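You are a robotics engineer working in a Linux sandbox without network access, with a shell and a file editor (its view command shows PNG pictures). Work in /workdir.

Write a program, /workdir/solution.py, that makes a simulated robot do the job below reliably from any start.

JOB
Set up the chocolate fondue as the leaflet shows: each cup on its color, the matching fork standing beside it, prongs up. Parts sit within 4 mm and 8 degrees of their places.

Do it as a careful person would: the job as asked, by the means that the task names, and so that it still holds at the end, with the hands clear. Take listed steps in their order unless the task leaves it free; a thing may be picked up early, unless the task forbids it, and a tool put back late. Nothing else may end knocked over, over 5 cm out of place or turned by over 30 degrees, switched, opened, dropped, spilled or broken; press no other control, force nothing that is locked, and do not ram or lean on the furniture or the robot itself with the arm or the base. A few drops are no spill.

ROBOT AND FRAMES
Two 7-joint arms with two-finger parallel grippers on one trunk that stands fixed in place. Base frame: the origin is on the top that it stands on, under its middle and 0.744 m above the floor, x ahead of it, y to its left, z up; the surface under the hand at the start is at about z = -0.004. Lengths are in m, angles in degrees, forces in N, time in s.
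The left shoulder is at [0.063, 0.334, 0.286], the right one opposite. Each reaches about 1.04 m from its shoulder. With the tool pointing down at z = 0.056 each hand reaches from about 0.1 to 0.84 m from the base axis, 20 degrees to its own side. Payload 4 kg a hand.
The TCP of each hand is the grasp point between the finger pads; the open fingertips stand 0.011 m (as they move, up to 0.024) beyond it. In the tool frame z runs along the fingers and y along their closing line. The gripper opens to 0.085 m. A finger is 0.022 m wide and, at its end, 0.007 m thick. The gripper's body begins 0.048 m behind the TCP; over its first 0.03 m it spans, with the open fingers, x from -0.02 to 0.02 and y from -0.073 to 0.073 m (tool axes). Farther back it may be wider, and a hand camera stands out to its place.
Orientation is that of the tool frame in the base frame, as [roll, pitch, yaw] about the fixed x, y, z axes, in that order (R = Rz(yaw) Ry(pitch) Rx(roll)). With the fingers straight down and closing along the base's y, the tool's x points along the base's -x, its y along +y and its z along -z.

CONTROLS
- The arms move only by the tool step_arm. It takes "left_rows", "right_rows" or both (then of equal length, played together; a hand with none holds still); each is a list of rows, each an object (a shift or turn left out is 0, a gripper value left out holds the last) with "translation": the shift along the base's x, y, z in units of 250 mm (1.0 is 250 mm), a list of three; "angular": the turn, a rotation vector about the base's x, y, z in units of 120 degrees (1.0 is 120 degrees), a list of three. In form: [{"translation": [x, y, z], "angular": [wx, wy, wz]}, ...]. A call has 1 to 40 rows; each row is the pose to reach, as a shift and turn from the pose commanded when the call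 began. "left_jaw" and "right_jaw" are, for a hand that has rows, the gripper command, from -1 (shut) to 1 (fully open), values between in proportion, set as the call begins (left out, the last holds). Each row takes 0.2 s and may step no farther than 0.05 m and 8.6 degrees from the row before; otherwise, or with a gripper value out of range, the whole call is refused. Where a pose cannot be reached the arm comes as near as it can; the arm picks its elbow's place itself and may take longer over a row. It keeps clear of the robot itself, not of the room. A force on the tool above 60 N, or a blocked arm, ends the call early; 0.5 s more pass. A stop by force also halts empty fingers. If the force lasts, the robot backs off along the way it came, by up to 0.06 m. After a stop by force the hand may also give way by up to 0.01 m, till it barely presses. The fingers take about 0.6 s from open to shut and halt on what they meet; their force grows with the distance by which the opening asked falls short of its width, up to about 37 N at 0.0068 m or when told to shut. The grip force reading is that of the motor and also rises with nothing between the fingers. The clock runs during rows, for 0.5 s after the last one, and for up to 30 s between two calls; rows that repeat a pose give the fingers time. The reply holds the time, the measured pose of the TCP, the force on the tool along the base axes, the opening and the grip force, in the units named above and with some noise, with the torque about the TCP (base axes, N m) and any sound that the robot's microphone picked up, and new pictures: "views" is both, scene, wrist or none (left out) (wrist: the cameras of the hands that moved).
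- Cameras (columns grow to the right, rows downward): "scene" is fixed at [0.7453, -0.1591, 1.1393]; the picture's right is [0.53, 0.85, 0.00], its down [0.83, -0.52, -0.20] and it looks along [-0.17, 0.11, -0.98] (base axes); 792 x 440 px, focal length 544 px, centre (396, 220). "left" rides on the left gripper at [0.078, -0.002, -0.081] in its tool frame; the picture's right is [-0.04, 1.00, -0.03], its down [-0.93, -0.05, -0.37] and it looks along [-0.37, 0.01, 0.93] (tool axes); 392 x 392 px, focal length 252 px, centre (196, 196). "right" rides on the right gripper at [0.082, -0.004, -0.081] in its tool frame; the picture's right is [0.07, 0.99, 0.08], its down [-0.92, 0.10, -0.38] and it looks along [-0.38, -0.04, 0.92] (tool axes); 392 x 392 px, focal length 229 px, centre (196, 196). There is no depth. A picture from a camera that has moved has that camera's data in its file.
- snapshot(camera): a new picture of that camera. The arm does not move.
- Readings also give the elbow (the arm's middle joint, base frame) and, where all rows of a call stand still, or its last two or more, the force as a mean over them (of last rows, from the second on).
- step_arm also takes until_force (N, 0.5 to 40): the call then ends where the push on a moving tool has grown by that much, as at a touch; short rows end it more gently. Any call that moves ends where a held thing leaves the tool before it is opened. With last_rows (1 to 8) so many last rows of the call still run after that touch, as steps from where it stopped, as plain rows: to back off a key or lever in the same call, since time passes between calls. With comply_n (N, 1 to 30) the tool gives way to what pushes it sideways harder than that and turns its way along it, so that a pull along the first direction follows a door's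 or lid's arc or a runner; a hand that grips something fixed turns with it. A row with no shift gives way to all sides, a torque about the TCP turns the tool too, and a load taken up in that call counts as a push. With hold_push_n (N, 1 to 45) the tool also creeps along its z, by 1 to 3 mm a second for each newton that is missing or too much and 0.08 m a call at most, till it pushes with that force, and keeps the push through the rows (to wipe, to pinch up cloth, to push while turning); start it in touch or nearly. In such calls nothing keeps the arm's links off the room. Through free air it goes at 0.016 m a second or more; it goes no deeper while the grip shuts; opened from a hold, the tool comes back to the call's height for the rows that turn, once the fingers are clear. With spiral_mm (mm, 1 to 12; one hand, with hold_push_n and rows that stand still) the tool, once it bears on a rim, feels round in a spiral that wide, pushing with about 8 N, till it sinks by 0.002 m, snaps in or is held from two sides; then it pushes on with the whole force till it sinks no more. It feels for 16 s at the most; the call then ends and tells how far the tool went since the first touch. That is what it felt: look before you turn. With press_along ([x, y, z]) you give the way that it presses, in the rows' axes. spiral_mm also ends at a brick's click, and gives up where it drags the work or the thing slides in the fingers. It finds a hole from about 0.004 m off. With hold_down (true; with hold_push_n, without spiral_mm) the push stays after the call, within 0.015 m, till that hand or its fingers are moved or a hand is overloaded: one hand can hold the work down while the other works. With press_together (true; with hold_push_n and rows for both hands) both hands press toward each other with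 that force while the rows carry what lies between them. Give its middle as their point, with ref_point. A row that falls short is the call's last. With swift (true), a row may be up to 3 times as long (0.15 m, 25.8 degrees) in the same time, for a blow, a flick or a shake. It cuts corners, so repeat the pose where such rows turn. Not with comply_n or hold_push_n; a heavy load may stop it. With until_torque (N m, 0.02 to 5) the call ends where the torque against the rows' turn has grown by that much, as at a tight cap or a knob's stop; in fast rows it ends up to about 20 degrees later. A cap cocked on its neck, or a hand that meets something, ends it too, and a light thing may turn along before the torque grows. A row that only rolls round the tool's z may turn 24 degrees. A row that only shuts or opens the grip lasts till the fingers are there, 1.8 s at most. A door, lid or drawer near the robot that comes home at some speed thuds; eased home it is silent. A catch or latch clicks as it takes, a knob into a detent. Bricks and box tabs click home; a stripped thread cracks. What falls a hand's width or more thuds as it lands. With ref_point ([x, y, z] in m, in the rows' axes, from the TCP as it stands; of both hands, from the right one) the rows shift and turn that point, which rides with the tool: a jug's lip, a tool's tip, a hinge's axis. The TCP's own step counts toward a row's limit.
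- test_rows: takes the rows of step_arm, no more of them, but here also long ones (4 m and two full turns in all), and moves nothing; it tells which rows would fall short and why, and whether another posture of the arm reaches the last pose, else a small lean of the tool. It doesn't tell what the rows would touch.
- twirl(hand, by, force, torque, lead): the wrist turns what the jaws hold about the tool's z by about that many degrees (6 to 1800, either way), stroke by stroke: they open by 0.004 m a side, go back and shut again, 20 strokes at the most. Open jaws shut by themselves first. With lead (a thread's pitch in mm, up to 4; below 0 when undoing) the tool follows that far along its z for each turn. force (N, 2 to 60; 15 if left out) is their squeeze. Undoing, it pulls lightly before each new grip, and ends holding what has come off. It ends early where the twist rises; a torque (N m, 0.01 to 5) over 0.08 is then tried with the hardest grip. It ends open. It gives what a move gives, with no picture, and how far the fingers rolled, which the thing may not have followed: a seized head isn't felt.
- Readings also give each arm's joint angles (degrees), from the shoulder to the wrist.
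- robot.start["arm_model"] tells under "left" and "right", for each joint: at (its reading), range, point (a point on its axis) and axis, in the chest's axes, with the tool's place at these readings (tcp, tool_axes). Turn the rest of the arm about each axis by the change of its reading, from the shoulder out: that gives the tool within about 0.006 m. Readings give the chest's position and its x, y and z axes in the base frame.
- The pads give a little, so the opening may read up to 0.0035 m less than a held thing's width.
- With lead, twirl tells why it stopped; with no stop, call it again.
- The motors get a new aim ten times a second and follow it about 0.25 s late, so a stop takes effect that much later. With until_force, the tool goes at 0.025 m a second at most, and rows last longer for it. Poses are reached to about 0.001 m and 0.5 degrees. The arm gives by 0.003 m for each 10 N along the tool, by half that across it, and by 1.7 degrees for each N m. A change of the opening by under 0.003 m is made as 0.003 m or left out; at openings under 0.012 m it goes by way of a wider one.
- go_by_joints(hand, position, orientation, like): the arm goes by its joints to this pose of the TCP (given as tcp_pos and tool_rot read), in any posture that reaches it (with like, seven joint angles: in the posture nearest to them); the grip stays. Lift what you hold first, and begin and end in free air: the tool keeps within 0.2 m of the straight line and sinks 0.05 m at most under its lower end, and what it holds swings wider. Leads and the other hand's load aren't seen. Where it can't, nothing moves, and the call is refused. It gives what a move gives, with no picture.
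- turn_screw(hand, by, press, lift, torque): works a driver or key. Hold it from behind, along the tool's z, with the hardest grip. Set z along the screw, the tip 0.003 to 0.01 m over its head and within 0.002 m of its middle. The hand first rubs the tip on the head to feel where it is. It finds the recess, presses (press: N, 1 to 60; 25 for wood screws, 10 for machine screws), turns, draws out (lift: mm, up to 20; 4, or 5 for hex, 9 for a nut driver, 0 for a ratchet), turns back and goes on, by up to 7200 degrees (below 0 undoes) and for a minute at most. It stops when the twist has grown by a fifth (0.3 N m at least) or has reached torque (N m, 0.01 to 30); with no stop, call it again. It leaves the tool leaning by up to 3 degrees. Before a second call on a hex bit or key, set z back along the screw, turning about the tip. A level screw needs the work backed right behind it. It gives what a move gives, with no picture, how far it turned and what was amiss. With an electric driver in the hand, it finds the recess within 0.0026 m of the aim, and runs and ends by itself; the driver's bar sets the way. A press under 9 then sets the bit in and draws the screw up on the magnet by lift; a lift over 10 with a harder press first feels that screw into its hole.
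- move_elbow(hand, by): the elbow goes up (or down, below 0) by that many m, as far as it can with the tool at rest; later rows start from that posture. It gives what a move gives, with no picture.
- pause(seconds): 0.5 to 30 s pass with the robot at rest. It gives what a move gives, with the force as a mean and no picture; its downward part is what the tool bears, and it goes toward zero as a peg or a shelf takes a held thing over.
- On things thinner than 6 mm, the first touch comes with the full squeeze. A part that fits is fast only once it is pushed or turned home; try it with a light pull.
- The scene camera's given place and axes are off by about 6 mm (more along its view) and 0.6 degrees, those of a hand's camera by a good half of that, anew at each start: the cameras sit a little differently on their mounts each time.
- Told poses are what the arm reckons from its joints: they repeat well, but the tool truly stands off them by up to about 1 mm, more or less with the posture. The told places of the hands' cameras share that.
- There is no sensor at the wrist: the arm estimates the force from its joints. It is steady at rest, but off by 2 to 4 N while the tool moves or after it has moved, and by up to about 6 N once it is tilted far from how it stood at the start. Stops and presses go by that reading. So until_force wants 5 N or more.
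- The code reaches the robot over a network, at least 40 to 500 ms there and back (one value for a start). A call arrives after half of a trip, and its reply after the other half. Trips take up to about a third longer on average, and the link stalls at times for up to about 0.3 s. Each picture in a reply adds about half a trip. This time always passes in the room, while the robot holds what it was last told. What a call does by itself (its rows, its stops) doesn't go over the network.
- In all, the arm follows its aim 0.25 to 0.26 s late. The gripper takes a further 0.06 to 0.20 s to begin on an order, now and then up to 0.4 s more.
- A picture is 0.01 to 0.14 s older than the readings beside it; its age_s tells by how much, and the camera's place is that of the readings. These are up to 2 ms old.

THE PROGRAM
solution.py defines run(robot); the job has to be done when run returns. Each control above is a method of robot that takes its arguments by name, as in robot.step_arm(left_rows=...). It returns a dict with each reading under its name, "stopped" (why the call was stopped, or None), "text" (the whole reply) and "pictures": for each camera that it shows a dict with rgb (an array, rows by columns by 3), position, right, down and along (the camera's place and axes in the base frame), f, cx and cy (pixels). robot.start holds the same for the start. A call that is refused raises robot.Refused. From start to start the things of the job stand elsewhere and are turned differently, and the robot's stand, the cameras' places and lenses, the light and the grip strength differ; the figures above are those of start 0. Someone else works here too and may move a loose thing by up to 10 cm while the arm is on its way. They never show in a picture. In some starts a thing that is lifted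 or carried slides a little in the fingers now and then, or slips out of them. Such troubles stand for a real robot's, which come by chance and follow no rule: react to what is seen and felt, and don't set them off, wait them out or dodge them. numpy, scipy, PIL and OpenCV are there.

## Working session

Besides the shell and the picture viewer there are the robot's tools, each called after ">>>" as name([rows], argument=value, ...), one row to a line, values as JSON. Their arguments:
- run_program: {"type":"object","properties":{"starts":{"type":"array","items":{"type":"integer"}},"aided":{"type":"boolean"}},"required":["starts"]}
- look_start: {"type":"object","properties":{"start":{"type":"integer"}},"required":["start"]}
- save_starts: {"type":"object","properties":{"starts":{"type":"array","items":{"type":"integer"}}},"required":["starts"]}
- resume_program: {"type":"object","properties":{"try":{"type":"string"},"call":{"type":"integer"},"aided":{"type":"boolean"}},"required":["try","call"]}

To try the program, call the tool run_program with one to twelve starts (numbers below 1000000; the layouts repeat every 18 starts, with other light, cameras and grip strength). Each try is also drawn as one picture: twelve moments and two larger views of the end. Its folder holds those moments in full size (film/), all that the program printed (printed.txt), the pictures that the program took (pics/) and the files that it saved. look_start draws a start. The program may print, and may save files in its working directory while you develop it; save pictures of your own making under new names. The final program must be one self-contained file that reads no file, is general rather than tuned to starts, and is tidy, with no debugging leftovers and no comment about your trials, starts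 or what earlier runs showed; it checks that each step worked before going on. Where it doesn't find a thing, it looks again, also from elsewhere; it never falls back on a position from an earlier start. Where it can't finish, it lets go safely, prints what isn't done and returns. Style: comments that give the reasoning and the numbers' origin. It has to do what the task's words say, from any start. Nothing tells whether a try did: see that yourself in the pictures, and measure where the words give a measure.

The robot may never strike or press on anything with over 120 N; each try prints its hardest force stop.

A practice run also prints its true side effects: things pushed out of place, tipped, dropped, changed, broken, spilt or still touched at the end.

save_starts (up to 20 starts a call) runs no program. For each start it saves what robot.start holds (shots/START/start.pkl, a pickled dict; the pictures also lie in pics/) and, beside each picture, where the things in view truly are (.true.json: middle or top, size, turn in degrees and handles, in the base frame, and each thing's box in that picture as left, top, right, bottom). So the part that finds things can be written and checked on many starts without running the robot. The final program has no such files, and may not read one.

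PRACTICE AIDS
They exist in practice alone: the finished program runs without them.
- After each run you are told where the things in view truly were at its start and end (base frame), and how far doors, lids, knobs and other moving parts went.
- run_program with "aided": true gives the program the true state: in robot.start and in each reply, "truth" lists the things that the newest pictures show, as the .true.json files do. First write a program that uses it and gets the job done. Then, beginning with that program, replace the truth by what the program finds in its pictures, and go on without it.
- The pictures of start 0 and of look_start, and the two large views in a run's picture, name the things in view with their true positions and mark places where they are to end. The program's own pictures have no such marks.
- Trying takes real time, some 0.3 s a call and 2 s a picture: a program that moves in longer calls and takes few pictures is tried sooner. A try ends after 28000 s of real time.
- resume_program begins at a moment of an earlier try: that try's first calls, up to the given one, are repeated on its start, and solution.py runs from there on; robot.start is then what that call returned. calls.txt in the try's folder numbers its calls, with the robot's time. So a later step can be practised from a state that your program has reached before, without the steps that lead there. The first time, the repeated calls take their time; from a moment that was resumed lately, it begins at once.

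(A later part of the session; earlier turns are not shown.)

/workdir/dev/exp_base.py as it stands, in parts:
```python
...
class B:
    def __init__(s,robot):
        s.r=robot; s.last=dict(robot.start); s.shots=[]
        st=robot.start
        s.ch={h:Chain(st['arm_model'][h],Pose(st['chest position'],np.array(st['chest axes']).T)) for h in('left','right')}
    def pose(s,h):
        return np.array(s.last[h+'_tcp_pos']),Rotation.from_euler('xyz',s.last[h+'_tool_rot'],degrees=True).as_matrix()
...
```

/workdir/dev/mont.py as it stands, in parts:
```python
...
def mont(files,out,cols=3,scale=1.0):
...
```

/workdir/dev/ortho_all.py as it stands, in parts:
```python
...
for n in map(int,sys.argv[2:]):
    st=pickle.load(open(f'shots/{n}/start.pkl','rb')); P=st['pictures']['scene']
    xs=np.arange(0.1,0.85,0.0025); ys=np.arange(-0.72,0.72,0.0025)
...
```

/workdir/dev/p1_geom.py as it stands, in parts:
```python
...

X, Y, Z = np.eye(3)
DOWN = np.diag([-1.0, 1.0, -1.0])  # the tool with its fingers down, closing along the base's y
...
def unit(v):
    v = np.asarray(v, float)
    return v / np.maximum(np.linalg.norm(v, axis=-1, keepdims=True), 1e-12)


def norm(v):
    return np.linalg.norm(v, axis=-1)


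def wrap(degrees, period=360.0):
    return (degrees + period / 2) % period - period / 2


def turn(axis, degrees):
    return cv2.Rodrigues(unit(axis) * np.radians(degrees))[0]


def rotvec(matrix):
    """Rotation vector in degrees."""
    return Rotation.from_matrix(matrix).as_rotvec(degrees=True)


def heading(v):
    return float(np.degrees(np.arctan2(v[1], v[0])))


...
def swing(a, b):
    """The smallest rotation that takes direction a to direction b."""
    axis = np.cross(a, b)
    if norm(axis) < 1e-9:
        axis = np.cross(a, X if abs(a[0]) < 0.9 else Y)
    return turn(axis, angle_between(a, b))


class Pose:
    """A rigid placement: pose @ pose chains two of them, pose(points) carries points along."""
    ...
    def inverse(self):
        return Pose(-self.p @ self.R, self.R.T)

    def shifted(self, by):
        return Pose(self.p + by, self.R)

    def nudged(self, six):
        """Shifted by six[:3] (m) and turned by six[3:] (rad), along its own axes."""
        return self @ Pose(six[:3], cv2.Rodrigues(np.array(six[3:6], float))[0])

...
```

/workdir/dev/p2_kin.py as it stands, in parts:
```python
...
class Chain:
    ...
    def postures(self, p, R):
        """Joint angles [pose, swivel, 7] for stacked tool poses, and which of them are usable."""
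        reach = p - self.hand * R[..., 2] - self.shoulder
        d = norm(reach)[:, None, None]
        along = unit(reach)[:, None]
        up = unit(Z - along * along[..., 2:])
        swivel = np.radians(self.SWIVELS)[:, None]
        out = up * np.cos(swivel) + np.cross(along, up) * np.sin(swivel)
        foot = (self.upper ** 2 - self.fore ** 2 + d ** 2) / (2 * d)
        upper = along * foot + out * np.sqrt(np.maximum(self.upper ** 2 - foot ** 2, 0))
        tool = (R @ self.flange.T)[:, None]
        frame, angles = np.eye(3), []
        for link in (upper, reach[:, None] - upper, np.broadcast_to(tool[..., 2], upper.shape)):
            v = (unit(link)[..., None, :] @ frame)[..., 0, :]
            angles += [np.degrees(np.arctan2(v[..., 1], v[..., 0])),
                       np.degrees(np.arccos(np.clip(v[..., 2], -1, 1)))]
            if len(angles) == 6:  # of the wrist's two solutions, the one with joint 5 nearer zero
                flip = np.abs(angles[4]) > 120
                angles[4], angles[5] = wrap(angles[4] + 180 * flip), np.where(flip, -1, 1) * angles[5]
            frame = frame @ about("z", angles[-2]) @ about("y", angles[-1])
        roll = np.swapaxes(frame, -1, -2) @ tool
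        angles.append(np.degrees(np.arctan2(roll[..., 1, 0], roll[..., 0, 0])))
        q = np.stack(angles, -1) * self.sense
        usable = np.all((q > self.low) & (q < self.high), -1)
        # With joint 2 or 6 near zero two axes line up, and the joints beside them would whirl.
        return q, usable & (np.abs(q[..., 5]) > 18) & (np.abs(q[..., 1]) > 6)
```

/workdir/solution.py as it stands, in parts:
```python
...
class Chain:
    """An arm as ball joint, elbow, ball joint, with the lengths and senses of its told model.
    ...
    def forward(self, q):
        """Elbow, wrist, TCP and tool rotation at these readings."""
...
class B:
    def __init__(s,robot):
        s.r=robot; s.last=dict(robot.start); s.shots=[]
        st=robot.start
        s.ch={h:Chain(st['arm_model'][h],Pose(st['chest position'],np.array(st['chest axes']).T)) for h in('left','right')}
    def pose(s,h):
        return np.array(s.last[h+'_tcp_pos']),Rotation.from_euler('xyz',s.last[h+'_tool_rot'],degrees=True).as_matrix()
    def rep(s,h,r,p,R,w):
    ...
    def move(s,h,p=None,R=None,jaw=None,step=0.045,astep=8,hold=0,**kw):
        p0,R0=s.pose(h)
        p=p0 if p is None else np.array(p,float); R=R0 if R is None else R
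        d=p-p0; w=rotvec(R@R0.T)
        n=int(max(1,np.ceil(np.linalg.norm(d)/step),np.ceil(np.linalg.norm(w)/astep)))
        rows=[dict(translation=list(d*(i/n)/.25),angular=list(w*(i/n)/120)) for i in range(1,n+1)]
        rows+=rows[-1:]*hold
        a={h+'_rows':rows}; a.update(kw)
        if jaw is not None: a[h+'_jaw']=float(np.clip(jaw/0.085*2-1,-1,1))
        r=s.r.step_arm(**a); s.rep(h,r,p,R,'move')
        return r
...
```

```bash
cd /workdir
python3 - <<'E'
import re
s=open('dev/p2_kin.py').read()
s=s.replace('''        """Joint angles [pose, swivel, 7] for stacked tool poses, and which of them are usable."""''','''        """Joint angles [pose, swivel, 7] for stacked tool poses, and the degrees each has to spare."""''')
s=s.replace('''            if len(angles) == 6:  # of the wrist's two solutions, the one with joint 5 nearer zero
                flip = np.abs(angles[4]) > 120
                angles[4], angles[5] = wrap(angles[4] + 180 * flip), np.where(flip, -1, 1) * angles[5]
''','''            if len(angles) != 4:  # of a ball joint's two solutions, the one that is less twisted
                flip = np.abs(angles[-2]) > 120
                angles[-2:] = wrap(angles[-2] + 180 * flip), np.where(flip, -1, 1) * angles[-1]
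''')
s=s[:s.index('        usable = np.all')]+'''        spare = np.minimum(q - self.low, self.high - q).min(-1)
        # With joint 2 or 6 near zero two axes line up, and the joints beside them would whirl.
        return q, np.minimum(spare, np.minimum(np.abs(q[..., 5]) - 15, np.abs(q[..., 1]) - 3))

    def easiest(self, p, R):
        """The best posture for each pose and its strain: near 0 at ease, infinite out of reach."""
        q, spare = self.postures(p, R)
        strain = (self.SWIVELS / 40) ** 2 + (q[..., 6] / 150) ** 2 + 2 * np.exp(-np.abs(spare) / 8)
        strain[spare < 0] = np.inf
        best = np.arange(len(p)), strain.argmin(1)
        return q[best], strain[best]

    def within_reach(self, pose):
        """The pose, drawn toward the shoulder as far as it takes to keep the elbow bent."""
        reach = pose.p - self.hand * pose.axis - self.shoulder
        longest = norm(self.upper * Z + self.fore * turn(Y, self.LEAST_BEND) @ Z)
        return pose.shifted(-unit(reach) * max(norm(reach) - longest, 0))


'''
open('dev/p2_kin.py','w').write(s)
import pickle
st=pickle.load(open('shots/0/start.pkl','rb')); print(st['arm_model']['left']['range'])
for n in range(0,37):
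    st=pickle.load(open(f'shots/{n}/start.pkl','rb')); print(n,st['left_tcp_pos'],[round(a) for a in st['left_joint angles']],st['right_tcp_pos'],[round(a) for a in st['right_joint angles']])
E
cat > /tmp/m.py <<'E'
import pickle,sys,cv2,numpy as np
sys.path.insert(0,'dev'); from mont import mont
S=pickle.load(open('runs/006_start0/shots.pkl','rb'))
ims=[]
for t,c,r in S:
    if t in('grip_top','grip_side','grip_back','pot_side','cup_side','post_side','holder_side','rest_side'):
        i=r['pictures'][c]['rgb'][...,::-1].copy(); i=(255*(i/255.)**.6).astype('u1'); cv2.putText(i,t,(2,12),0,.4,(0,255,255)); ims.append(i)
mont(ims,'pics/m.png',4,1.0)
E
python3 /tmp/m.py
```

```text
[[-175.0, 175.0], [-126.0, 126.0], [-175.0, 175.0], [2.0, 145.0], [-175.0, 175.0], [-117.0, 117.0], [-175.0, 175.0]]
0 [0.3667, 0.084, 0.3384] [36, 12, -4, 88, 1, 81, 141] [0.4707, -0.2716, 0.335] [-37, 31, -75, 83, 30, 88, 144]
1 [0.3535, 0.1287, 0.3707] [13, 7, -24, 88, 3, 86, 142] [0.4384, -0.139, 0.2903] [-2, 22, -41, 88, 15, 75, 139]
2 [0.4083, 0.2108, 0.2834] [-9, 13, -34, 99, 8, 71, 153] [0.3524, -0.1316, 0.3732] [14, 6, -23, 88, 2, 86, 143]
3 [0.446, 0.1118, 0.3149] [5, 23, -36, 81, 13, 80, 138] [0.4974, -0.3599, 0.2972] [38, 27, 65, 87, -25, 81, -151]
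4 [0.3629, 0.0997, 0.3714] [22, 10, -19, 84, 3, 86, 139] [0.3744, -0.2658, 0.3331] [120, -31, 74, 102, 30, 88, 131]
5 [0.3619, 0.1037, 0.3739] [14, 10, -28, 84, 5, 87, 138] [0.3936, -0.2385, 0.3799] [-45, 20, -83, 87, 19, 90, 143]
6 [0.4553, 0.0634, 0.3667] [25, 24, -16, 66, 6, 91, 141] [0.3976, -0.231, 0.346] [-34, 12, -61, 92, 11, 82, 152]
7 [0.3655, 0.0885, 0.3773] [22, 11, -20, 82, 4, 88, 138] [0.3698, -0.2735, 0.344] [117, -31, 72, 100, 29, 90, 132]
8 [0.4498, 0.0955, 0.2963] [12, 24, -29, 82, 12, 78, 139] [0.499, -0.3355, 0.2965] [-28, 24, -40, 85, 15, 77, 166]
9 [0.4893, 0.2362, 0.2997] [-14, 23, -39, 84, 15, 78, 154] [0.4429, -0.1272, 0.2812] [5, 22, -32, 88, 12, 74, 141]
10 [0.4483, 0.1022, 0.2834] [8, 24, -34, 84, 14, 75, 137] [0.4399, -0.319, 0.3811] [-50, 30, -87, 82, 30, 96, 147]
11 [0.4956, 0.2231, 0.309] [-16, 26, -46, 81, 19, 81, 150] [0.4239, -0.1774, 0.2742] [-13, 20, -48, 96, 16, 71, 141]
12 [0.5005, 0.2116, 0.304] [-13, 27, -44, 80, 18, 80, 149] [0.4211, -0.1853, 0.3609] [-19, 18, -56, 84, 15, 86, 143]
13 [0.3683, 0.0782, 0.3555] [24, 13, -20, 84, 4, 84, 136] [0.4787, -0.2585, 0.2782] [-24, 24, -49, 90, 19, 74, 152]
14 [0.3854, 0.2512, 0.3568] [-47, 34, -102, 93, 33, 94, 126] [0.3715, -0.0587, 0.3463] [33, 14, -10, 83, 3, 83, 136]
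15 [0.3331, 0.1751, 0.3673] [25, 0, -4, 95, 0, 85, 151] [0.4301, -0.1633, 0.3216] [-8, 18, -44, 87, 13, 80, 143]
16 [0.4069, 0.2145, 0.3765] [-37, 25, -84, 85, 25, 92, 134] [0.3603, -0.1085, 0.3728] [17, 9, -23, 85, 4, 86, 140]
17 [0.4745, 0.2652, 0.2903] [-36, 35, -76, 89, 34, 83, 138] [0.4345, -0.1501, 0.342] [0, 18, -35, 82, 10, 83, 145]
18 [0.3664, 0.0855, 0.3681] [16, 13, -29, 82, 6, 86, 135] [0.478, -0.2587, 0.3099] [-33, 31, -69, 85, 29, 84, 143]
19 [0.4102, 0.2082, 0.2885] [-12, 14, -39, 98, 9, 72, 151] [0.4213, -0.1857, 0.2729] [-14, 19, -48, 97, 15, 71, 143]
20 [0.432, 0.1564, 0.3589] [0, 16, -34, 81, 9, 86, 146] [0.4223, -0.182, 0.335] [-23, 22, -64, 87, 20, 83, 138]
21 [0.5378, 0.0797, 0.2942] [13, 36, -29, 63, 16, 85, 141] [0.3687, -0.2748, 0.3694] [117, -30, 70, 96, 28, 94, 133]
22 [0.4491, 0.0981, 0.3217] [15, 22, -24, 79, 9, 81, 142] [0.4729, -0.2681, 0.275] [-36, 34, -73, 91, 33, 80, 139]
23 [0.4313, 0.1588, 0.2918] [-5, 19, -41, 91, 13, 74, 142] [0.3908, -0.2427, 0.3786] [128, -29, 77, 91, 29, 95, 131]
24 [0.4504, 0.0926, 0.2963] [12, 24, -29, 82, 12, 78, 139] [0.3754, -0.264, 0.3651] [124, -36, 68, 96, 33, 97, 124]
25 [0.3686, 0.0745, 0.3656] [28, 13, -16, 82, 3, 86, 137] [0.4604, -0.2901, 0.2763] [-43, 42, -88, 94, 42, 86, 132]
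26 [0.4504, 0.0922, 0.2804] [12, 24, -29, 84, 12, 75, 138] [0.499, -0.3353, 0.2802] [43, 30, 70, 90, -29, 80, -151]
27 [0.4297, 0.1649, 0.3204] [-17, 22, -59, 87, 19, 81, 137] [0.4366, -0.1472, 0.2787] [-3, 21, -40, 91, 14, 73, 140]
28 [0.4525, 0.0814, 0.3338] [21, 22, -17, 75, 6, 84, 142] [0.3733, -0.2684, 0.3482] [119, -30, 73, 99, 29, 91, 132]
29 [0.5052, 0.2001, 0.282] [-16, 32, -54, 82, 26, 79, 142] [0.4284, -0.1653, 0.2729] [-5, 19, -39, 94, 13, 71, 143]
30 [0.4234, 0.1806, 0.3546] [-6, 14, -38, 84, 9, 84, 149] [0.4705, -0.2725, 0.3325] [-37, 31, -75, 84, 30, 88, 144]
31 [0.4461, 0.111, 0.3073] [15, 20, -21, 83, 7, 78, 144] [0.3724, -0.2708, 0.3562] [118, -30, 72, 98, 29, 92, 132]
32 [0.3964, 0.2331, 0.339] [-42, 34, -97, 93, 34, 91, 125] [0.3738, -0.0441, 0.3192] [36, 16, -8, 85, 2, 79, 136]
33 [0.3497, 0.1385, 0.3761] [13, 6, -23, 88, 2, 86, 144] [0.4866, -0.2427, 0.3152] [-21, 25, -50, 82, 19, 82, 151]
34 [0.4182, 0.1913, 0.2917] [-10, 15, -39, 95, 10, 73, 148] [0.4136, -0.2019, 0.3785] [-24, 16, -58, 83, 13, 89, 146]
35 [0.4648, 0.2813, 0.3152] [-41, 41, -91, 87, 41, 93, 132] [0.3673, -0.0831, 0.3577] [25, 12, -18, 84, 4, 84, 138]
36 [0.4573, 0.0553, 0.3852] [31, 24, -6, 62, 2, 94, 144] [0.3652, -0.2794, 0.3837] [115, -30, 68, 94, 28, 97, 133]
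```

View /workdir/pics/m.png

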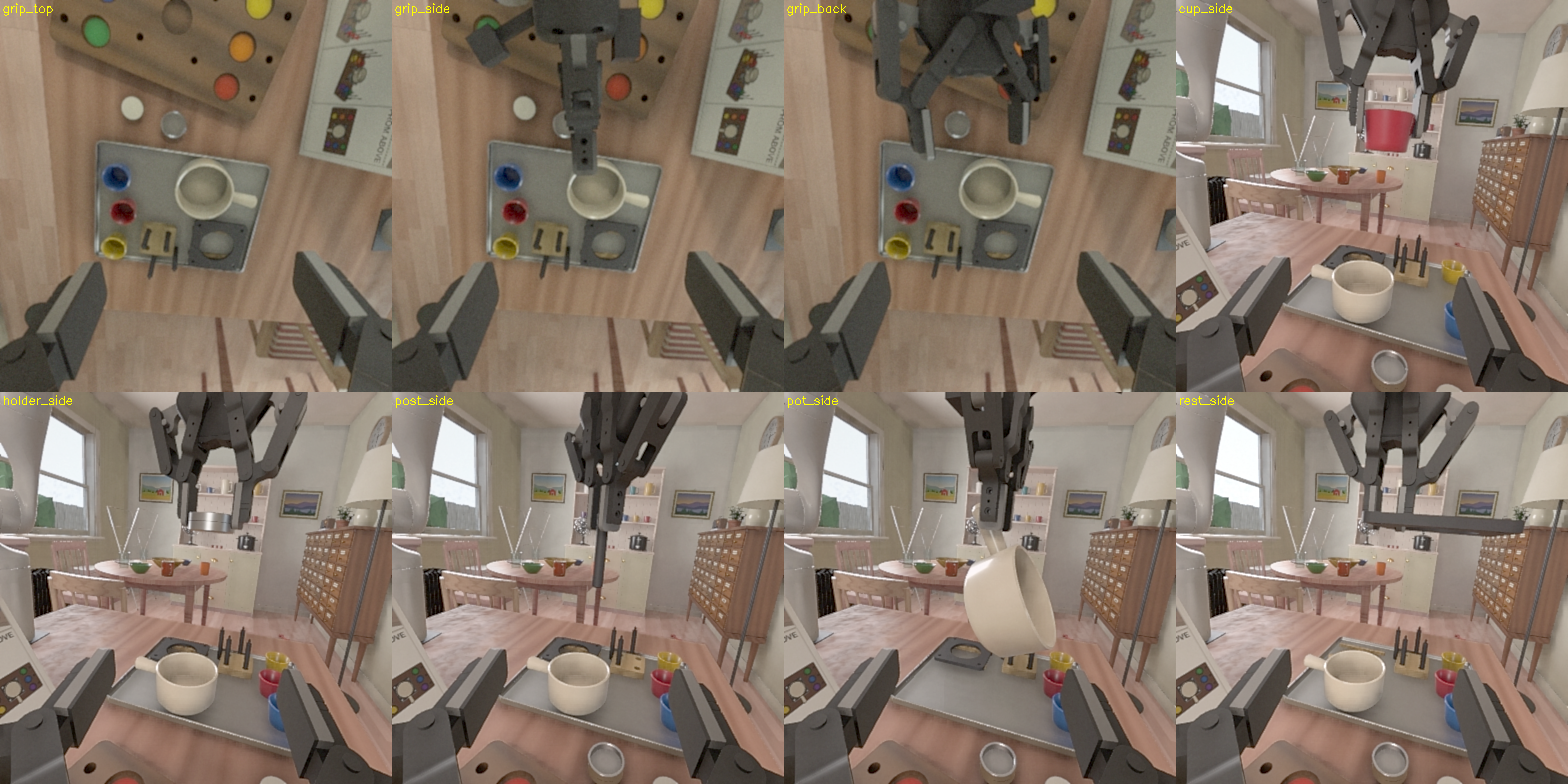

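```bash
cd /workdir && python3 - <<'E'
import json,numpy as np,collections
d=collections.defaultdict(list)
for n in range(37):
    T=json.load(open(f'shots/{n}/pics/000_scene.true.json'))['things']
    b=[t for t in T if 'board' in t['name']][0]; s=b['size'][0]/.36
    for t in T:
        k=t['name'].split()[-1]; d[k].append([*(np.array(t['size'])/s),(t['foot_top_z'][0]-b['foot_top_z'][0])/s,s])
for k,v in d.items(): v=np.array(v)*1000; print(k,v.mean(0).round(1),v.std(0).round(1),v[:,-1].min(),v[:,-1].max())
E
cat > dev/p3_shapes.py <<'E'
# ---------------------------------------------------------------- shapes

def circle(radius, z=0.0, count=32):
    a = (np.arange(count) + 0.5) * 2 * np.pi / count
    return np.stack([radius * np.cos(a), radius * np.sin(a), np.full(count, float(z))], 1)


class Solid:
    """A rectangle (half sides) grown by a radius that follows a (height, radius) profile.

    With no rectangle that is a turned shape. With a wall it is hollow and open at both ends."""

    def __init__(self, profile, half=(0, 0), wall=None, bore=0.0, place=Pose()):
        self.heights, self.radii = np.array(profile, float).T
        self.half, self.wall, self.bore, self.place = np.append(half, 0), wall, bore, place
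        self.points = np.vstack([self.ring(r, z) for z, r in profile])

    def ring(self, radius, z):
        ring = circle(radius, z)
        return self.place(ring + np.sign(circle(1)) * self.half)

    def distance(self, points):
        """From the surface; below 0 inside."""
        p = self.place.inverse()(points)
        corner = np.abs(p[..., :2]) - self.half[:2]
        out = norm(np.maximum(corner, 0)) + np.minimum(corner.max(-1), 0)
        out = out - np.interp(p[..., 2], self.heights, self.radii)
        if self.wall:
            out = np.maximum(out, -out - self.wall)
        if self.bore:
            out = np.maximum(out, self.bore - norm(p[..., :2]))
        over = np.maximum(self.heights[0] - p[..., 2], p[..., 2] - self.heights[-1])
        return np.hypot(np.maximum(out, 0), np.maximum(over, 0)) + np.minimum(np.maximum(out, over), 0)


def gaps(things, points):
    """Distance of each point from the nearest of these things; it is exact up to 0.1 m."""
    gap = np.full(points.shape[:-1], 1.0)
    for thing in things:
        near = norm(points - thing.pose.p) < thing.kind.extent + 0.1
        if near.any():
            gap[near] = np.minimum(gap[near], thing.kind.distance(thing.pose.inverse()(points[near])))
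    return gap


def fingertip(opening):
    """How far the tips stand beyond the TCP: 11 mm open, 24.5 mm shut, on links 57 mm long."""
    return np.sqrt(0.05715 ** 2 - (opening / 2 - 0.0055) ** 2) - 0.0326


def finger_balls(opening):
    """Rows of (x, y, z, radius) in the tool frame that fill both fingers and their linkages."""
    w, tip = opening / 2 / MM, fingertip(opening) / MM
    balls = [(x, w + 3.5, tip - 3.5, 3.5) for x in (-8, 0, 8)]
    balls += [(x, w + 6.5, tip - back, 6.5) for x in (-5.5, 0, 5.5) for back in (11, 20, 29)]
    for t in np.linspace(0, 1, 4):
        y, z = (1 - t) * (w + 13) + t * 58, (1 - t) * (tip - 48) - t * 75
        balls += [(x, y, z, 13) for x in (-7, 7)]
    balls = np.array(balls) * MM
    return np.vstack([balls, balls * (1, -1, 1, 1)])


# The rest of the hand, 5 to 10 mm oversize: palm, body, wrist, camera, its bracket, the back box.
HAND_BALLS = MM * np.array(
    [(0, y, -72, 24) for y in (-25, 0, 25)]
    + [(0, 0, z, 46) for z in (-120, -150)] + [(0, 0, z, 56) for z in (-190, -230, -270, -310)]
    + [(82, 0, -95, 26), (55, 0, -112, 20)]
    + [(-40, y, z, 20) for y in (-15, 15) for z in (-97, -112)])


E
cat > dev/p4_arm.py <<'E'
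# ---------------------------------------------------------------- one arm

class Trouble(Exception):
    """A step did not go as planned; the caller looks again and tries anew."""


def tool_rotation(spin, tilt=0.0):
    """Fingers down and the camera on the side opposite the heading spin; tilt leans them toward it."""
    return turn(Z, spin) @ turn(Y, -tilt) @ DOWN


def stacked(poses):
    return np.array([pose.p for pose in poses]), np.array([pose.R for pose in poses])


def subdivide(poses, step):
    """The way through these poses, the first left out, in steps that a row may take."""
    rows = []
    for a, b in zip(poses, poses[1:]):
        w = rotvec(b.R @ a.R.T)
        count = int(np.ceil(max(norm(b.p - a.p) / step, norm(w) / 8.0) - 1e-6))
        rows += [Pose(a.p + t * (b.p - a.p), turn(w, t * norm(w)) @ a.R)
                 for t in np.arange(1, count + 1) / max(count, 1)]
    return rows or poses[-1:]


class Arm:
    FULL_OPENING = 0.085
    TOUCH = 6.0  # N; the force reading wanders by up to 4 N
    ROOM = 0.018  # kept to everything on the way from place to place

    def __init__(self, robot, side):
        self.robot, self.side = robot, side
        start = robot.start
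        chest = Pose(start["chest position"], np.array(start["chest axes"]).T)
        self.chain = Chain(start["arm_model"][side], chest)
        self.mount_error = np.zeros(6)  # of its camera, as Pose.nudged takes it
        self.load = None  # what it holds, with its pose in the tool frame
        self.read(start)
        # Rows count from the commanded pose. Following that, rather than the reading, keeps the
        # arm's half millimetre of scatter from adding up.
        self.aim = self.pose
        outward = np.sign(self.chain.shoulder[1])
        self.home = Pose(self.chain.shoulder + (0.38, 0.14 * outward, 0.05), tool_rotation(180))

    def read(self, reply):
        def own(name):
            return np.array(reply[f"{self.side}_{name}"])

        self.pose = Pose(own("tcp_pos"), Rotation.from_euler("xyz", own("tool_rot"), True).as_matrix())
        self.opening, self.joints = float(own("opening")), own("joint angles")

    def bearing(self, point):
        return heading(point - self.chain.shoulder)

    def picture(self):
        return View(self.robot.snapshot(camera=self.side)["pictures"][self.side], self)

    def play(self, rows, opening=None, **options):
        """Send these poses as rows. Returns why the robot stopped early, or None."""
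        if opening is not None:
            options[self.side + "_jaw"] = float(np.clip(2 * opening / self.FULL_OPENING - 1, -1, 1))
        for first in range(0, len(rows), 22):  # 22 rows of 8 degrees stay under half a turn
            batch = rows[first:first + 22]
            options[self.side + "_rows"] = [
                {"translation": ((row.p - self.aim.p) / 0.25).tolist(),
                 "angular": (rotvec(row.R @ self.aim.R.T) / 120).tolist()} for row in batch]
            reply = self.robot.step_arm(**options)
            self.read(reply)
            if reply["stopped"]:
                way = unit(batch[-1].p - self.aim.p)
                self.settle(self.aim.shifted(way * (way @ (self.pose.p - self.aim.p))))
                return reply["stopped"]
            self.settle(batch[-1])
        return None

    def settle(self, aim):
        """Take aim as the commanded pose, unless the reading shows that the arm is elsewhere."""
        off, turned = self.pose.p - aim.p, rotvec(self.pose.R @ aim.R.T)
        share = 0.2 if norm(off) < 3 * MM and norm(turned) < 1.5 else 1.0
        self.aim = Pose(aim.p + share * off, turn(turned, share * norm(turned)) @ aim.R)

    def move(self, *poses, step=0.04, opening=None):
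        stopped = self.play(subdivide([self.aim, *poses], step), opening)
        if stopped:
            raise Trouble(stopped)

    def is_at(self, pose):
        return norm(self.pose.p - pose.p) < 4 * MM and norm(rotvec(self.pose.R @ pose.R.T)) < 2

    def feel(self, pose):
        """Creep toward the pose until the tool meets something. Returns the way that is left."""
        way = unit(pose.p - self.aim.p)
        self.play(subdivide([self.aim, pose], 2 * MM), until_force=self.TOUCH)
        return float(way @ (pose.p - self.pose.p))

    def set_opening(self, opening):
        self.play([self.aim], opening)

    def go_by_joints(self, pose):
        """This takes no notice of the things on the table: use it only well above them."""
        like = self.chain.easiest(*stacked([pose]))[0][0]
        angles = Rotation.from_matrix(pose.R).as_euler("xyz", True)
        self.read(self.robot.go_by_joints(hand=self.side, position=pose.p.tolist(),
                                          orientation=angles.tolist(), like=like.tolist()))
        self.settle(pose)

    def clearance(self, p, R, things, openings, load=None):
        """For stacked tool poses, the least gap from hand, forearm and load to the things."""
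        balls = [HAND_BALLS] + [finger_balls(opening) for opening in openings]
        if load is not None:
            balls.append(np.pad(load.pose(load.kind.skin), ((0, 0), (0, 1))))
        balls = np.vstack(balls)
        gap = gaps(things, p[:, None] + balls[:, :3] @ np.swapaxes(R, 1, 2)) - balls[:, 3]
        elbow, wrist = self.chain.forward(self.chain.easiest(p, R)[0])[:2]
        forearm = np.stack([wrist + t * (elbow - wrist) for t in np.linspace(0.2, 1, 5)], 1)
        return np.minimum(gap.min(1), gaps(things, forearm).min(1) - 0.065)

    def route(self, goal, height):
        """Up to that height, round the shoulder on an arc, and down to the goal."""
        start, centre = self.aim, self.chain.shoulder * (1, 1, 0)
        ends = np.array([[norm((end.p - centre)[:2]), self.bearing(end.p), max(end.p[2], height),
                          heading(-swing(end.axis, -Z) @ end.R[:, 0]), *end.axis]
                         for end in (start, goal)])
        # Spin the way round that joint 7 has to take, even where that is the longer one.
        roll = self.chain.easiest(*stacked([goal]))[0][0, 6] - self.joints[6]
        spin = ends[0, 3] + ends[1, 1] - ends[0, 1] - roll
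        ends[1, 3] = spin + wrap(ends[1, 3] - spin)
        count = max(norm(goal.p - start.p) / 0.035, abs(ends[1, 3] - ends[0, 3]) / 7.5)
        way = [Pose(centre + turn(Z, bearing) @ (radius, 0, z), swing(-Z, axis) @ tool_rotation(spin))
               for radius, bearing, z, spin, *axis in np.linspace(*ends, int(count) + 2)]
        return subdivide([start] + [self.chain.within_reach(pose) for pose in way] + [goal], 0.045)

    def travel(self, goal, things, opening=None):
        """Go to the goal by the lowest way that is clear: from there a lost load falls least."""
        openings = [self.opening] + ([] if opening is None else [opening])

        def room(poses):
            return self.clearance(*stacked(poses), things, openings, self.load).min()

        wanted = min(self.ROOM, room([self.aim, goal]) - 2 * MM)
        for height in np.arange(0.04, 0.42, 0.02):
            way = self.route(goal, height)
            if room(subdivide([self.aim] + way, 0.015)) >= wanted:
                break
        else:
            raise Trouble("no clear way there")
        self.move(*way, step=0.046, opening=opening)
        if not self.is_at(goal):
            raise Trouble("the arm fell short")


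E
cat > dev/p5_view.py <<'E'
# ---------------------------------------------------------------- pictures

class View:
    """A hand camera's picture, with the means to go between it and the room."""

    def __init__(self, picture, arm):
        self.arm, self.tool = arm, arm.pose
        self.told = Pose(picture["position"], np.array([picture[k] for k in ("right", "down", "along")]).T)
        self.f, self.centre = picture["f"], np.array([picture["cx"], picture["cy"]]) - 0.5
        self.rgb = cv2.GaussianBlur(np.asarray(picture["rgb"], np.float32), (0, 0), 0.7)
        rows, columns = self.rgb.shape[:2]
        pixels = np.stack(np.meshgrid(np.arange(columns), np.arange(rows)), -1)
        rays = unit(np.dstack([(pixels - self.centre) / self.f, np.ones((rows, columns))]))
        balls = finger_balls(arm.opening)
        centres = (self.pose.inverse() @ self.tool)(balls[:, :3])
        cones = np.sqrt(1 - ((balls[:, 3] + 1.5 * MM) / norm(centres)) ** 2)
        self.free = np.all(rays @ unit(centres).T < cones, -1).astype(np.uint8)  # not behind a finger

    @property
    def pose(self):
        return self.told.nudged(self.arm.mount_error)

    def project(self, points, pose=None):
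        local = (pose or self.pose).inverse()(points)
        return local[..., :2] / np.maximum(local[..., 2:], 1e-3) * self.f + self.centre


def sample(image, pixels):
    """The image's values at these (column, row) places, 0 outside it."""
    flat = pixels.reshape(-1, 2).astype(np.float32)
    grid = np.pad(flat, ((0, 1024 - len(flat) % 1024), (0, 0))).reshape(-1, 1024, 2)
    values = cv2.remap(image, grid, None, cv2.INTER_LINEAR).reshape((-1,) + image.shape[2:])
    return values[:len(flat)].reshape(pixels.shape[:-1] + image.shape[2:])


E
sed -i 's/^X, Y, Z = np.eye(3)/MM = 0.001\nX, Y, Z = np.eye(3)/' dev/p1_geom.py
cat > dev/x_collect.py <<'E'
import pickle
def run(robot):
    A={s:Arm(robot,s) for s in('left','right')}; shots=[]
    truth=robot.start['truth']; bd=[t for t in truth if 'board' in t['name']][0]
    def snap(a,tag):
        r=robot.snapshot(camera=a.side); shots.append((tag,a.side,r['pictures'][a.side],(a.pose.p,a.pose.R),a.opening,r.get('truth')))
    def view(a,target,dist,dspin,tilt,tag):
        c=[]
        for ds,dt,dd in itertools.product((0,15,-15,30,-30,45,-45),(0,8,-8,16,-16,24,-24),(0,-.03,-.06)):
            R=tool_rotation(a.bearing(target)+180+dspin+ds,tilt+dt)
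            c.append((abs(ds)/30+abs(dt)/12+abs(dd)/.05,Pose(target-R@(np.array([.08,0,-.081])+unit([-.21,0,.98])*(dist+dd)),R)))
        p,R=stacked([x[1] for x in c]); q,st=a.chain.easiest(p,R)
        cost=st+[x[0] for x in c]+1e3*(p[:,2]<.125); k=cost.argmin()
        if cost[k]>100: print('none',target); return
        try: a.travel(c[k][1],[])
        except Trouble as e: print('TROUBLE',e)
        print(a.side,tag,c[k][0].__round__(1),q[k].round(0),(a.joints-q[k]).round(0),((a.pose.p-c[k][1].p)*1000).round(1)); snap(a,tag)
    try:
        for a in A.values(): a.move(Pose([*a.aim.p[:2],.36],a.aim.R)); a.go_by_joints(a.home)
        for a,sg in((A['left'],1),(A['right'],-1)):
            for x,y in((.40,.48),(.60,.48),(.60,.25),(.40,.25),(.5,.02)): view(a,np.array([x,y*sg,0]),.34,0,-12,'survey')
            for ds,t in((-110,-12),(-70,15),(0,-35),(0,15),(70,15),(110,-12)): view(a,np.array(bd['centre']),.26,ds,t,'cal')
            a.travel(a.home,[])
    finally: pickle.dump((truth,shots),open('shots.pkl','wb'))
E
cat dev/p[1-5]_*.py dev/x_collect.py > solution.py
```

```text
board [360.  200.   24.    0.  956.6] [ 0.   0.3  0.3  0.  23.6] 927.7777777777778 997.2222222222223
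holder [ 46.1  46.1  17.    3.3 956.6] [ 0.3  0.3  0.2  1.6 23.6] 927.7777777777778 997.2222222222223
light [ 38.1  38.1  16.    3.3 956.6] [ 0.3  0.3  0.2  1.6 23.6] 927.7777777777778 997.2222222222223
post [ 11.9  11.9  84.1   4.1 956.6] [ 0.3  0.3  0.2  0.2 23.6] 927.7777777777778 997.2222222222223
rest [116.1 116.1   8.1  12.2 956.6] [ 0.4  0.4  0.4  0.4 23.6] 927.7777777777778 997.2222222222223
pot [106.  156.1  62.1   4.1 956.6] [ 0.3  0.3  0.3  0.2 23.6] 927.7777777777778 997.2222222222223
cup [ 52.   49.5  36.4   4.2 956.6] [ 0.3  0.3  0.3  0.4 23.6] 927.7777777777778 997.2222222222223
fork [ 11.8  11.8 190.1   4.3 956.6] [ 0.2  0.2  0.3  0.4 23.6] 927.7777777777778 997.2222222222223
```

>>> run_program(starts=[91], aided=true)

```text
start 91: the program crashed; ended at 74 s after 48 calls; force stops 0; side effects: none; picture: runs/011_start91/film.png
truly, at the start (base frame, m): fondue board middle [0.437, 0.044, 0.004], turned 102.0 degrees; candle holder middle [0.599, 0.212, 0.001], turned 126.0 degrees; tea light middle [0.474, 0.383, 0.004], turned -114.0 degrees; stand post middle [0.475, 0.428, 0.036], turned -134.0 degrees; stand post middle [0.437, 0.417, 0.036], turned -7.0 degrees; stand post middle [0.464, 0.466, 0.036], turned 149.0 degrees; stand post middle [0.404, 0.442, 0.036], turned 139.0 degrees; pot rest middle [0.334, 0.405, 0.008], turned -74.0 degrees; fondue pot middle [0.369, 0.293, 0.026], turned 133.0 degrees; red dipping cup middle [0.562, 0.402, 0.014], turned 22.0 degrees; red fondue fork middle [0.548, -0.313, 0.003], turned -88.0 degrees; orange dipping cup middle [0.695, -0.296, 0.014], turned -35.0 degrees; orange fondue fork middle [0.551, -0.194, 0.003], turned 91.0 degrees; yellow dipping cup middle [0.515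, 0.485, 0.014], turned -169.0 degrees; yellow fondue fork middle [0.552, -0.39, 0.003], turned -88.0 degrees; green dipping cup middle [0.7, -0.37, 0.014], turned -14.0 degrees
truly, at the end (base frame, m): fondue board middle [0.437, 0.044, 0.004], turned 102.0 degrees; candle holder middle [0.599, 0.212, 0.001], turned 126.0 degrees; tea light middle [0.474, 0.383, 0.004], turned -114.0 degrees; stand post middle [0.475, 0.428, 0.036], turned -134.0 degrees; stand post middle [0.437, 0.417, 0.036], turned -7.0 degrees; stand post middle [0.464, 0.466, 0.036], turned 149.0 degrees; stand post middle [0.404, 0.442, 0.036], turned 139.0 degrees; pot rest middle [0.334, 0.405, 0.008], turned -74.0 degrees; fondue pot middle [0.369, 0.293, 0.026], turned 133.0 degrees; red dipping cup middle [0.562, 0.402, 0.014], turned 22.0 degrees; red fondue fork middle [0.548, -0.313, 0.003], turned -88.0 degrees; orange dipping cup middle [0.695, -0.296, 0.014], turned -35.0 degrees; orange fondue fork middle [0.551, -0.194, 0.003], turned 91.0 degrees; yellow dipping cup middle [0.515, 0.485, 0.014], turned -169.0 degrees; yellow fondue fork middle [0.552, -0.39, 0.003], turned -88.0 degrees; green dipping cup middle [0.7, -0.37, 0.014], turned -14.0 degrees
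7.  35.   0.  84. -14.  69. -54.] [-21.   5. -37.  -1.  23.  -1. -19.] [ 0.6 -0.3  0.5]
left cal 0.0 [  50.   37.   -0.   82.   11.   68. -127.] [ -8.   1. -14.  -0.   9.   1.  -7.] [-0.4 -0.2 -0.1]
right survey 0.0 [ 72.  15. 110. 124. -21.  51.  25.] [-143.  -18. -154.   -1.   17.   -4.  -20.] [ 0.6  0.4 -0.2]
right survey 0.0 [-16.  21.   0.  94.  -0.  53.  -0.] [-30.   6. -44.  -1.  24.   4. -20.] [-1.6 -0.7 -0.1]
right survey 0.0 [ 8. 19.  0. 97. -0. 52. -0.] [-35.   8. -51.  -1.  28.   4. -24.] [ 0.8 -0.3 -0.4]
right survey 0.0 [-59. -15. -58. 127. -20.  52.  25.] [10.  5.  6. -1.  7. -2. -8.] [-0.2 -0.7  0.5]
right survey 0.0 [35. 18.  0. 98. -0. 52. -0.] [-37.  10. -54.  -2.  29.   6. -26.] [ 0.7  0.1 -0.5]
TROUBLE the arm fell short
right cal 0.0 [  56.   44.   -0.   67.   11.   75. -125.] [ -30.   34. -104.    2.   77.   42.  300.] [  4.9 -13.7   6.4]
TROUBLE the arm fell short
right cal 0.0 [ 35.  42.  -0.  70. -13.  75. -56.] [  -9.   36. -104.   -0.  101.   42.  231.] [-38.7  48.   -3.2]
TROUBLE the arm fell short
right cal 1.3 [ 80.  25.  47. 118. -42.  31.  40.] [ -54.   53. -151.  -48.  129.   87.  135.] [36.6 95.2 15.1]
TROUBLE the arm fell short
right cal 0.0 [45. 51.  0. 53. -0. 91. -0.] [ -19.   27. -104.   17.   87.   26.  176.] [-35.7  24.4  -3.3]
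Traceback (most recent call last):
  File "solution.py", line 446, in run
    for ds,t in((-110,-12),(-70,15),(0,-35),(0,15),(70,15),(110,-12)): view(a,np.array(bd['centre']),.26,ds,t,'cal')
                                                                       ~~~~^^^^^^^^^^^^^^^^^^^^^^^^^^^^^^^^^^^^^^^^^
  File "solution.py", line 439, in view
    try: a.travel(c[k][1],[])
         ~~~~~~~~^^^^^^^^^^^^
  File "solution.py", line 385, in travel
    self.move(*way, step=0.046, opening=opening)
    ~~~~~~~~~^^^^^^^^^^^^^^^^^^^^^^^^^^^^^^^^^^^
  File "solution.py", line 321, in move
    stopped = self.play(subdivide([self.aim, *poses], step), opening)
  File "solution.py", line 305, in play
    reply = self.robot.step_arm(**options)
Refused: row 1 steps farther than a row can; nothing moved
```

```bash
cd /workdir && head -12 runs/011_start91/printed.txt | cut -c1-170; cut -c1-160 runs/011_start91/calls.txt | tail -12
```

```text
left survey 0.0 [ 72.  15. 110. 124. -21.  51.  25.] [-144.  -18. -154.   -1.   17.   -3.  -20.] [-0.6  1.3  0.7]
left survey 0.0 [-16.  21.   0.  94.   0.  53.  -0.] [-29.   6. -44.  -1.  24.   4. -20.] [-0.1 -0.5  0.2]
left survey 0.0 [ 8. 19.  0. 97.  0. 52. -0.] [-35.   9. -51.  -1.  28.   5. -24.] [ 0.6  0.7 -0.3]
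left survey 0.0 [-59. -15. -58. 127. -20.  52.  25.] [ 8.  5.  5. -1.  7. -2. -7.] [ 0.2 -0.6 -0.1]
left survey 0.0 [35. 18. -0. 98.  0. 52. -0.] [-37.  10. -55.  -1.  30.   6. -27.] [ 0.6 -0.6 -0.5]
left cal 0.0 [ 24.  37.   0.  82. -11.  68. 127.] [-34.  24. -78.  -2.  58.  15. -45.] [-0.2 -0.1  0.4]
left cal 0.0 [48. 35.  0. 84. 14. 69. 54.] [-31.  13. -59.  -1.  35.  16. -28.] [0.3 0.1 0.8]
left cal 1.3 [ 83.  21.  58. 128. -45.  28.  45.] [ -88.   -0. -110.   -1.   88.   -2.  -87.] [0.6 0.5 0.6]
left cal 0.0 [37. 42. -0. 70.  0. 83. -0.] [-22.   8. -46.  -1.  29.   6. -22.] [-0.7 -0.1 -0.2]
left cal 0.0 [ 27.  35.   0.  84. -14.  69. -54.] [-21.   5. -37.  -1.  23.  -1. -19.] [ 0.6 -0.3  0.5]
left cal 0.0 [  50.   37.   -0.   82.   11.   68. -127.] [ -8.   1. -14.  -0.   9.   1.  -7.] [-0.4 -0.2 -0.1]
right survey 0.0 [ 72.  15. 110. 124. -21.  51.  25.] [-143.  -18. -154.   -1.   17.   -4.  -20.] [ 0.6  0.4 -0.2]
36 61.8 s step_arm
37 62.0 s snapshot
38 67.0 s step_arm
39 70.2 s step_arm
40 70.3 s snapshot
41 71.1 s step_arm
42 71.1 s snapshot
43 72.0 s step_arm
44 72.0 s snapshot
45 72.8 s step_arm
46 72.9 s snapshot
47 73.7 s step_arm
```

```bash
cd /workdir && python3 - <<'E'
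s=open('dev/p2_kin.py').read()
s=s.replace('''        # With joint 2 or 6 near zero two axes line up, and the joints beside them would whirl.
        return q, np.minimum(spare, np.minimum(np.abs(q[..., 5]) - 15, np.abs(q[..., 1]) - 3))''','''        # With joint 6 near zero two axes line up, and joints 5 and 7 would whirl.
        return q, np.minimum(spare, np.abs(q[..., 5]) - 15)''')
s=s.replace('''        strain = (self.SWIVELS / 40) ** 2 + (q[..., 6] / 150) ** 2 + 2 * np.exp(-np.abs(spare) / 8)
''','''        strain = (self.SWIVELS / 50) ** 2 + np.sum((q[..., 2::2] / (90, 200, 150)) ** 2, -1)
        strain += 2 * np.exp(-np.abs(spare) / 8)
''')
s=s.rstrip()+'''

    def sweep(self, start, q_start, end, q_end):
        """Joints, TCPs and tool rotations on the straight way in joint space between two poses."""
        q = np.linspace(q_start, q_end, int(np.abs(q_end - q_start).max() / 3) + 3)
        _, _, p, R = self.forward(q)
        return q, p + np.linspace(start.p - p[0], end.p - p[-1], len(q)), R


'''
open('dev/p2_kin.py','w').write(s)
s=open('dev/p4_arm.py').read()
a=s.index('        for first in range(0, len(rows), 22)'); b=s.index('    def settle')
s=s[:a]+'''        options[self.side + "_rows"] = [
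            {"translation": ((row.p - self.aim.p) / 0.25).tolist(),
             "angular": (rotvec(row.R @ self.aim.R.T) / 120).tolist()} for row in rows]
        reply = self.robot.step_arm(**options)
        self.read(reply)
        way = unit(rows[-1].p - self.aim.p)
        reached = self.aim.shifted(way * (way @ (self.pose.p - self.aim.p)))
        self.settle(reached if reply["stopped"] else rows[-1])
        return reply["stopped"]

'''+s[b:]
a=s.index('    def go_by_joints'); 
s=s[:a]+'''    def posture(self, pose, near=None):
        """The easiest joint angles for a pose or, if given, those that are nearest to near."""
        if near is None:
            return self.chain.easiest(*stacked([pose]))[0][0]
        q = self.chain.postures(*stacked([pose]))[0][0]
        return q[norm(q - near).argmin()]

    def go_by_joints(self, pose, like):
        """This takes no notice of the things on the table; travel() does."""
        angles = Rotation.from_matrix(pose.R).as_euler("xyz", True)
        try:
            reply = self.robot.go_by_joints(hand=self.side, position=pose.p.tolist(),
                                            orientation=angles.tolist(), like=like.tolist())
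        except self.robot.Refused as refusal:
            raise Trouble(str(refusal)) from refusal
        self.read(reply)
        self.settle(pose)
        if reply["stopped"]:
            raise Trouble(reply["stopped"])

    def follow(self, q, p, R):
        """Run a sweep. The robot would pick a way of its own for one that bulges, so halve that."""
        bulge = p - np.linspace(p[0], p[-1], len(p))
        if len(q) > 4 and (norm(bulge).max() > 0.14 or bulge[:, 2].min() < -0.03):
            half = len(q) // 2
            self.follow(q[:half + 1], p[:half + 1], R[:half + 1])
            self.follow(q[half:], p[half:], R[half:])
        else:
            self.go_by_joints(Pose(p[-1], R[-1]), q[-1])

    def clearance(self, q, p, R, things, openings, load=None):
        """For stacked postures and tool poses, the least gap from hand, forearm and load to the things."""
        balls = [HAND_BALLS] + [finger_balls(opening) for opening in openings]
        if load is not None:
            balls.append(np.pad(load.pose(load.kind.skin), ((0, 0), (0, 1))))
        balls = np.vstack(balls)
        gap = gaps(things, p[:, None] + balls[:, :3] @ np.swapaxes(R, 1, 2)) - balls[:, 3]
        elbow, wrist = self.chain.forward(q)[:2]
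        forearm = np.stack([wrist + t * (elbow - wrist) for t in np.linspace(0.2, 1, 5)], 1)
        return np.minimum(gap.min(1), gaps(things, forearm).min(1) - 0.065)

    def travel(self, goal, things):
        """Up, across and down to the goal, on the lowest clear way: a lost load then falls least."""
        def room(*way):
            return self.clearance(*way, things, [self.opening], self.load).min()

        def raised(pose, q, height):
            above = self.chain.within_reach(pose.shifted(Z * max(height - pose.p[2], 0)))
            return above, q + self.posture(above, q) - self.posture(pose, q)

        start, end = (self.aim, self.joints), (goal, self.posture(goal))
        wanted = min(self.ROOM, room(np.array([start[1], end[1]]), *stacked([self.aim, goal])) - 3 * MM)
        for height in np.arange(0.04, 0.44, 0.02):
            up, over = raised(*start, height), raised(*end, height)
            legs = [self.chain.sweep(*a, *b) for a, b in ((start, up), (up, over), (over, end))]
            if all(room(*leg) >= wanted for leg in legs):
                break
        else:
            raise Trouble("there is no clear way")
        if height > self.aim.p[2] + 2 * MM:
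            self.move(up[0])
        q, p, R = legs[1]
        R[-1] = goal.R
        self.follow(q, p, R)
        if norm(over[0].p - goal.p) > MM:
            self.move(goal)
        if norm(self.pose.p - goal.p) > 5 * MM:
            raise Trouble("the arm fell short")


'''
a=s.index('    def is_at'); b=s.index('    def feel'); s=s[:a]+s[b:]
open('dev/p4_arm.py','w').write(s)
s=open('dev/x_collect.py').read()
s=s.replace('a.go_by_joints(a.home)','a.go_by_joints(a.home,a.posture(a.home))').replace('a.travel(c[k][1],[])','a.travel(c[k][1],OB)').replace('a.travel(a.home,[])','a.travel(a.home,OB)')
s=s.replace('def run(robot):','''from types import SimpleNamespace as NS
OB=[NS(pose=Pose(),kind=NS(extent=3,distance=Solid([(-.1,0),(.085,0)],half=(2,2)).distance))]
def run(robot):''')
open('dev/x_collect.py','w').write(s)
E
cat dev/p[1-5]_*.py dev/x_collect.py > solution.py
```

```text
(no output)
```

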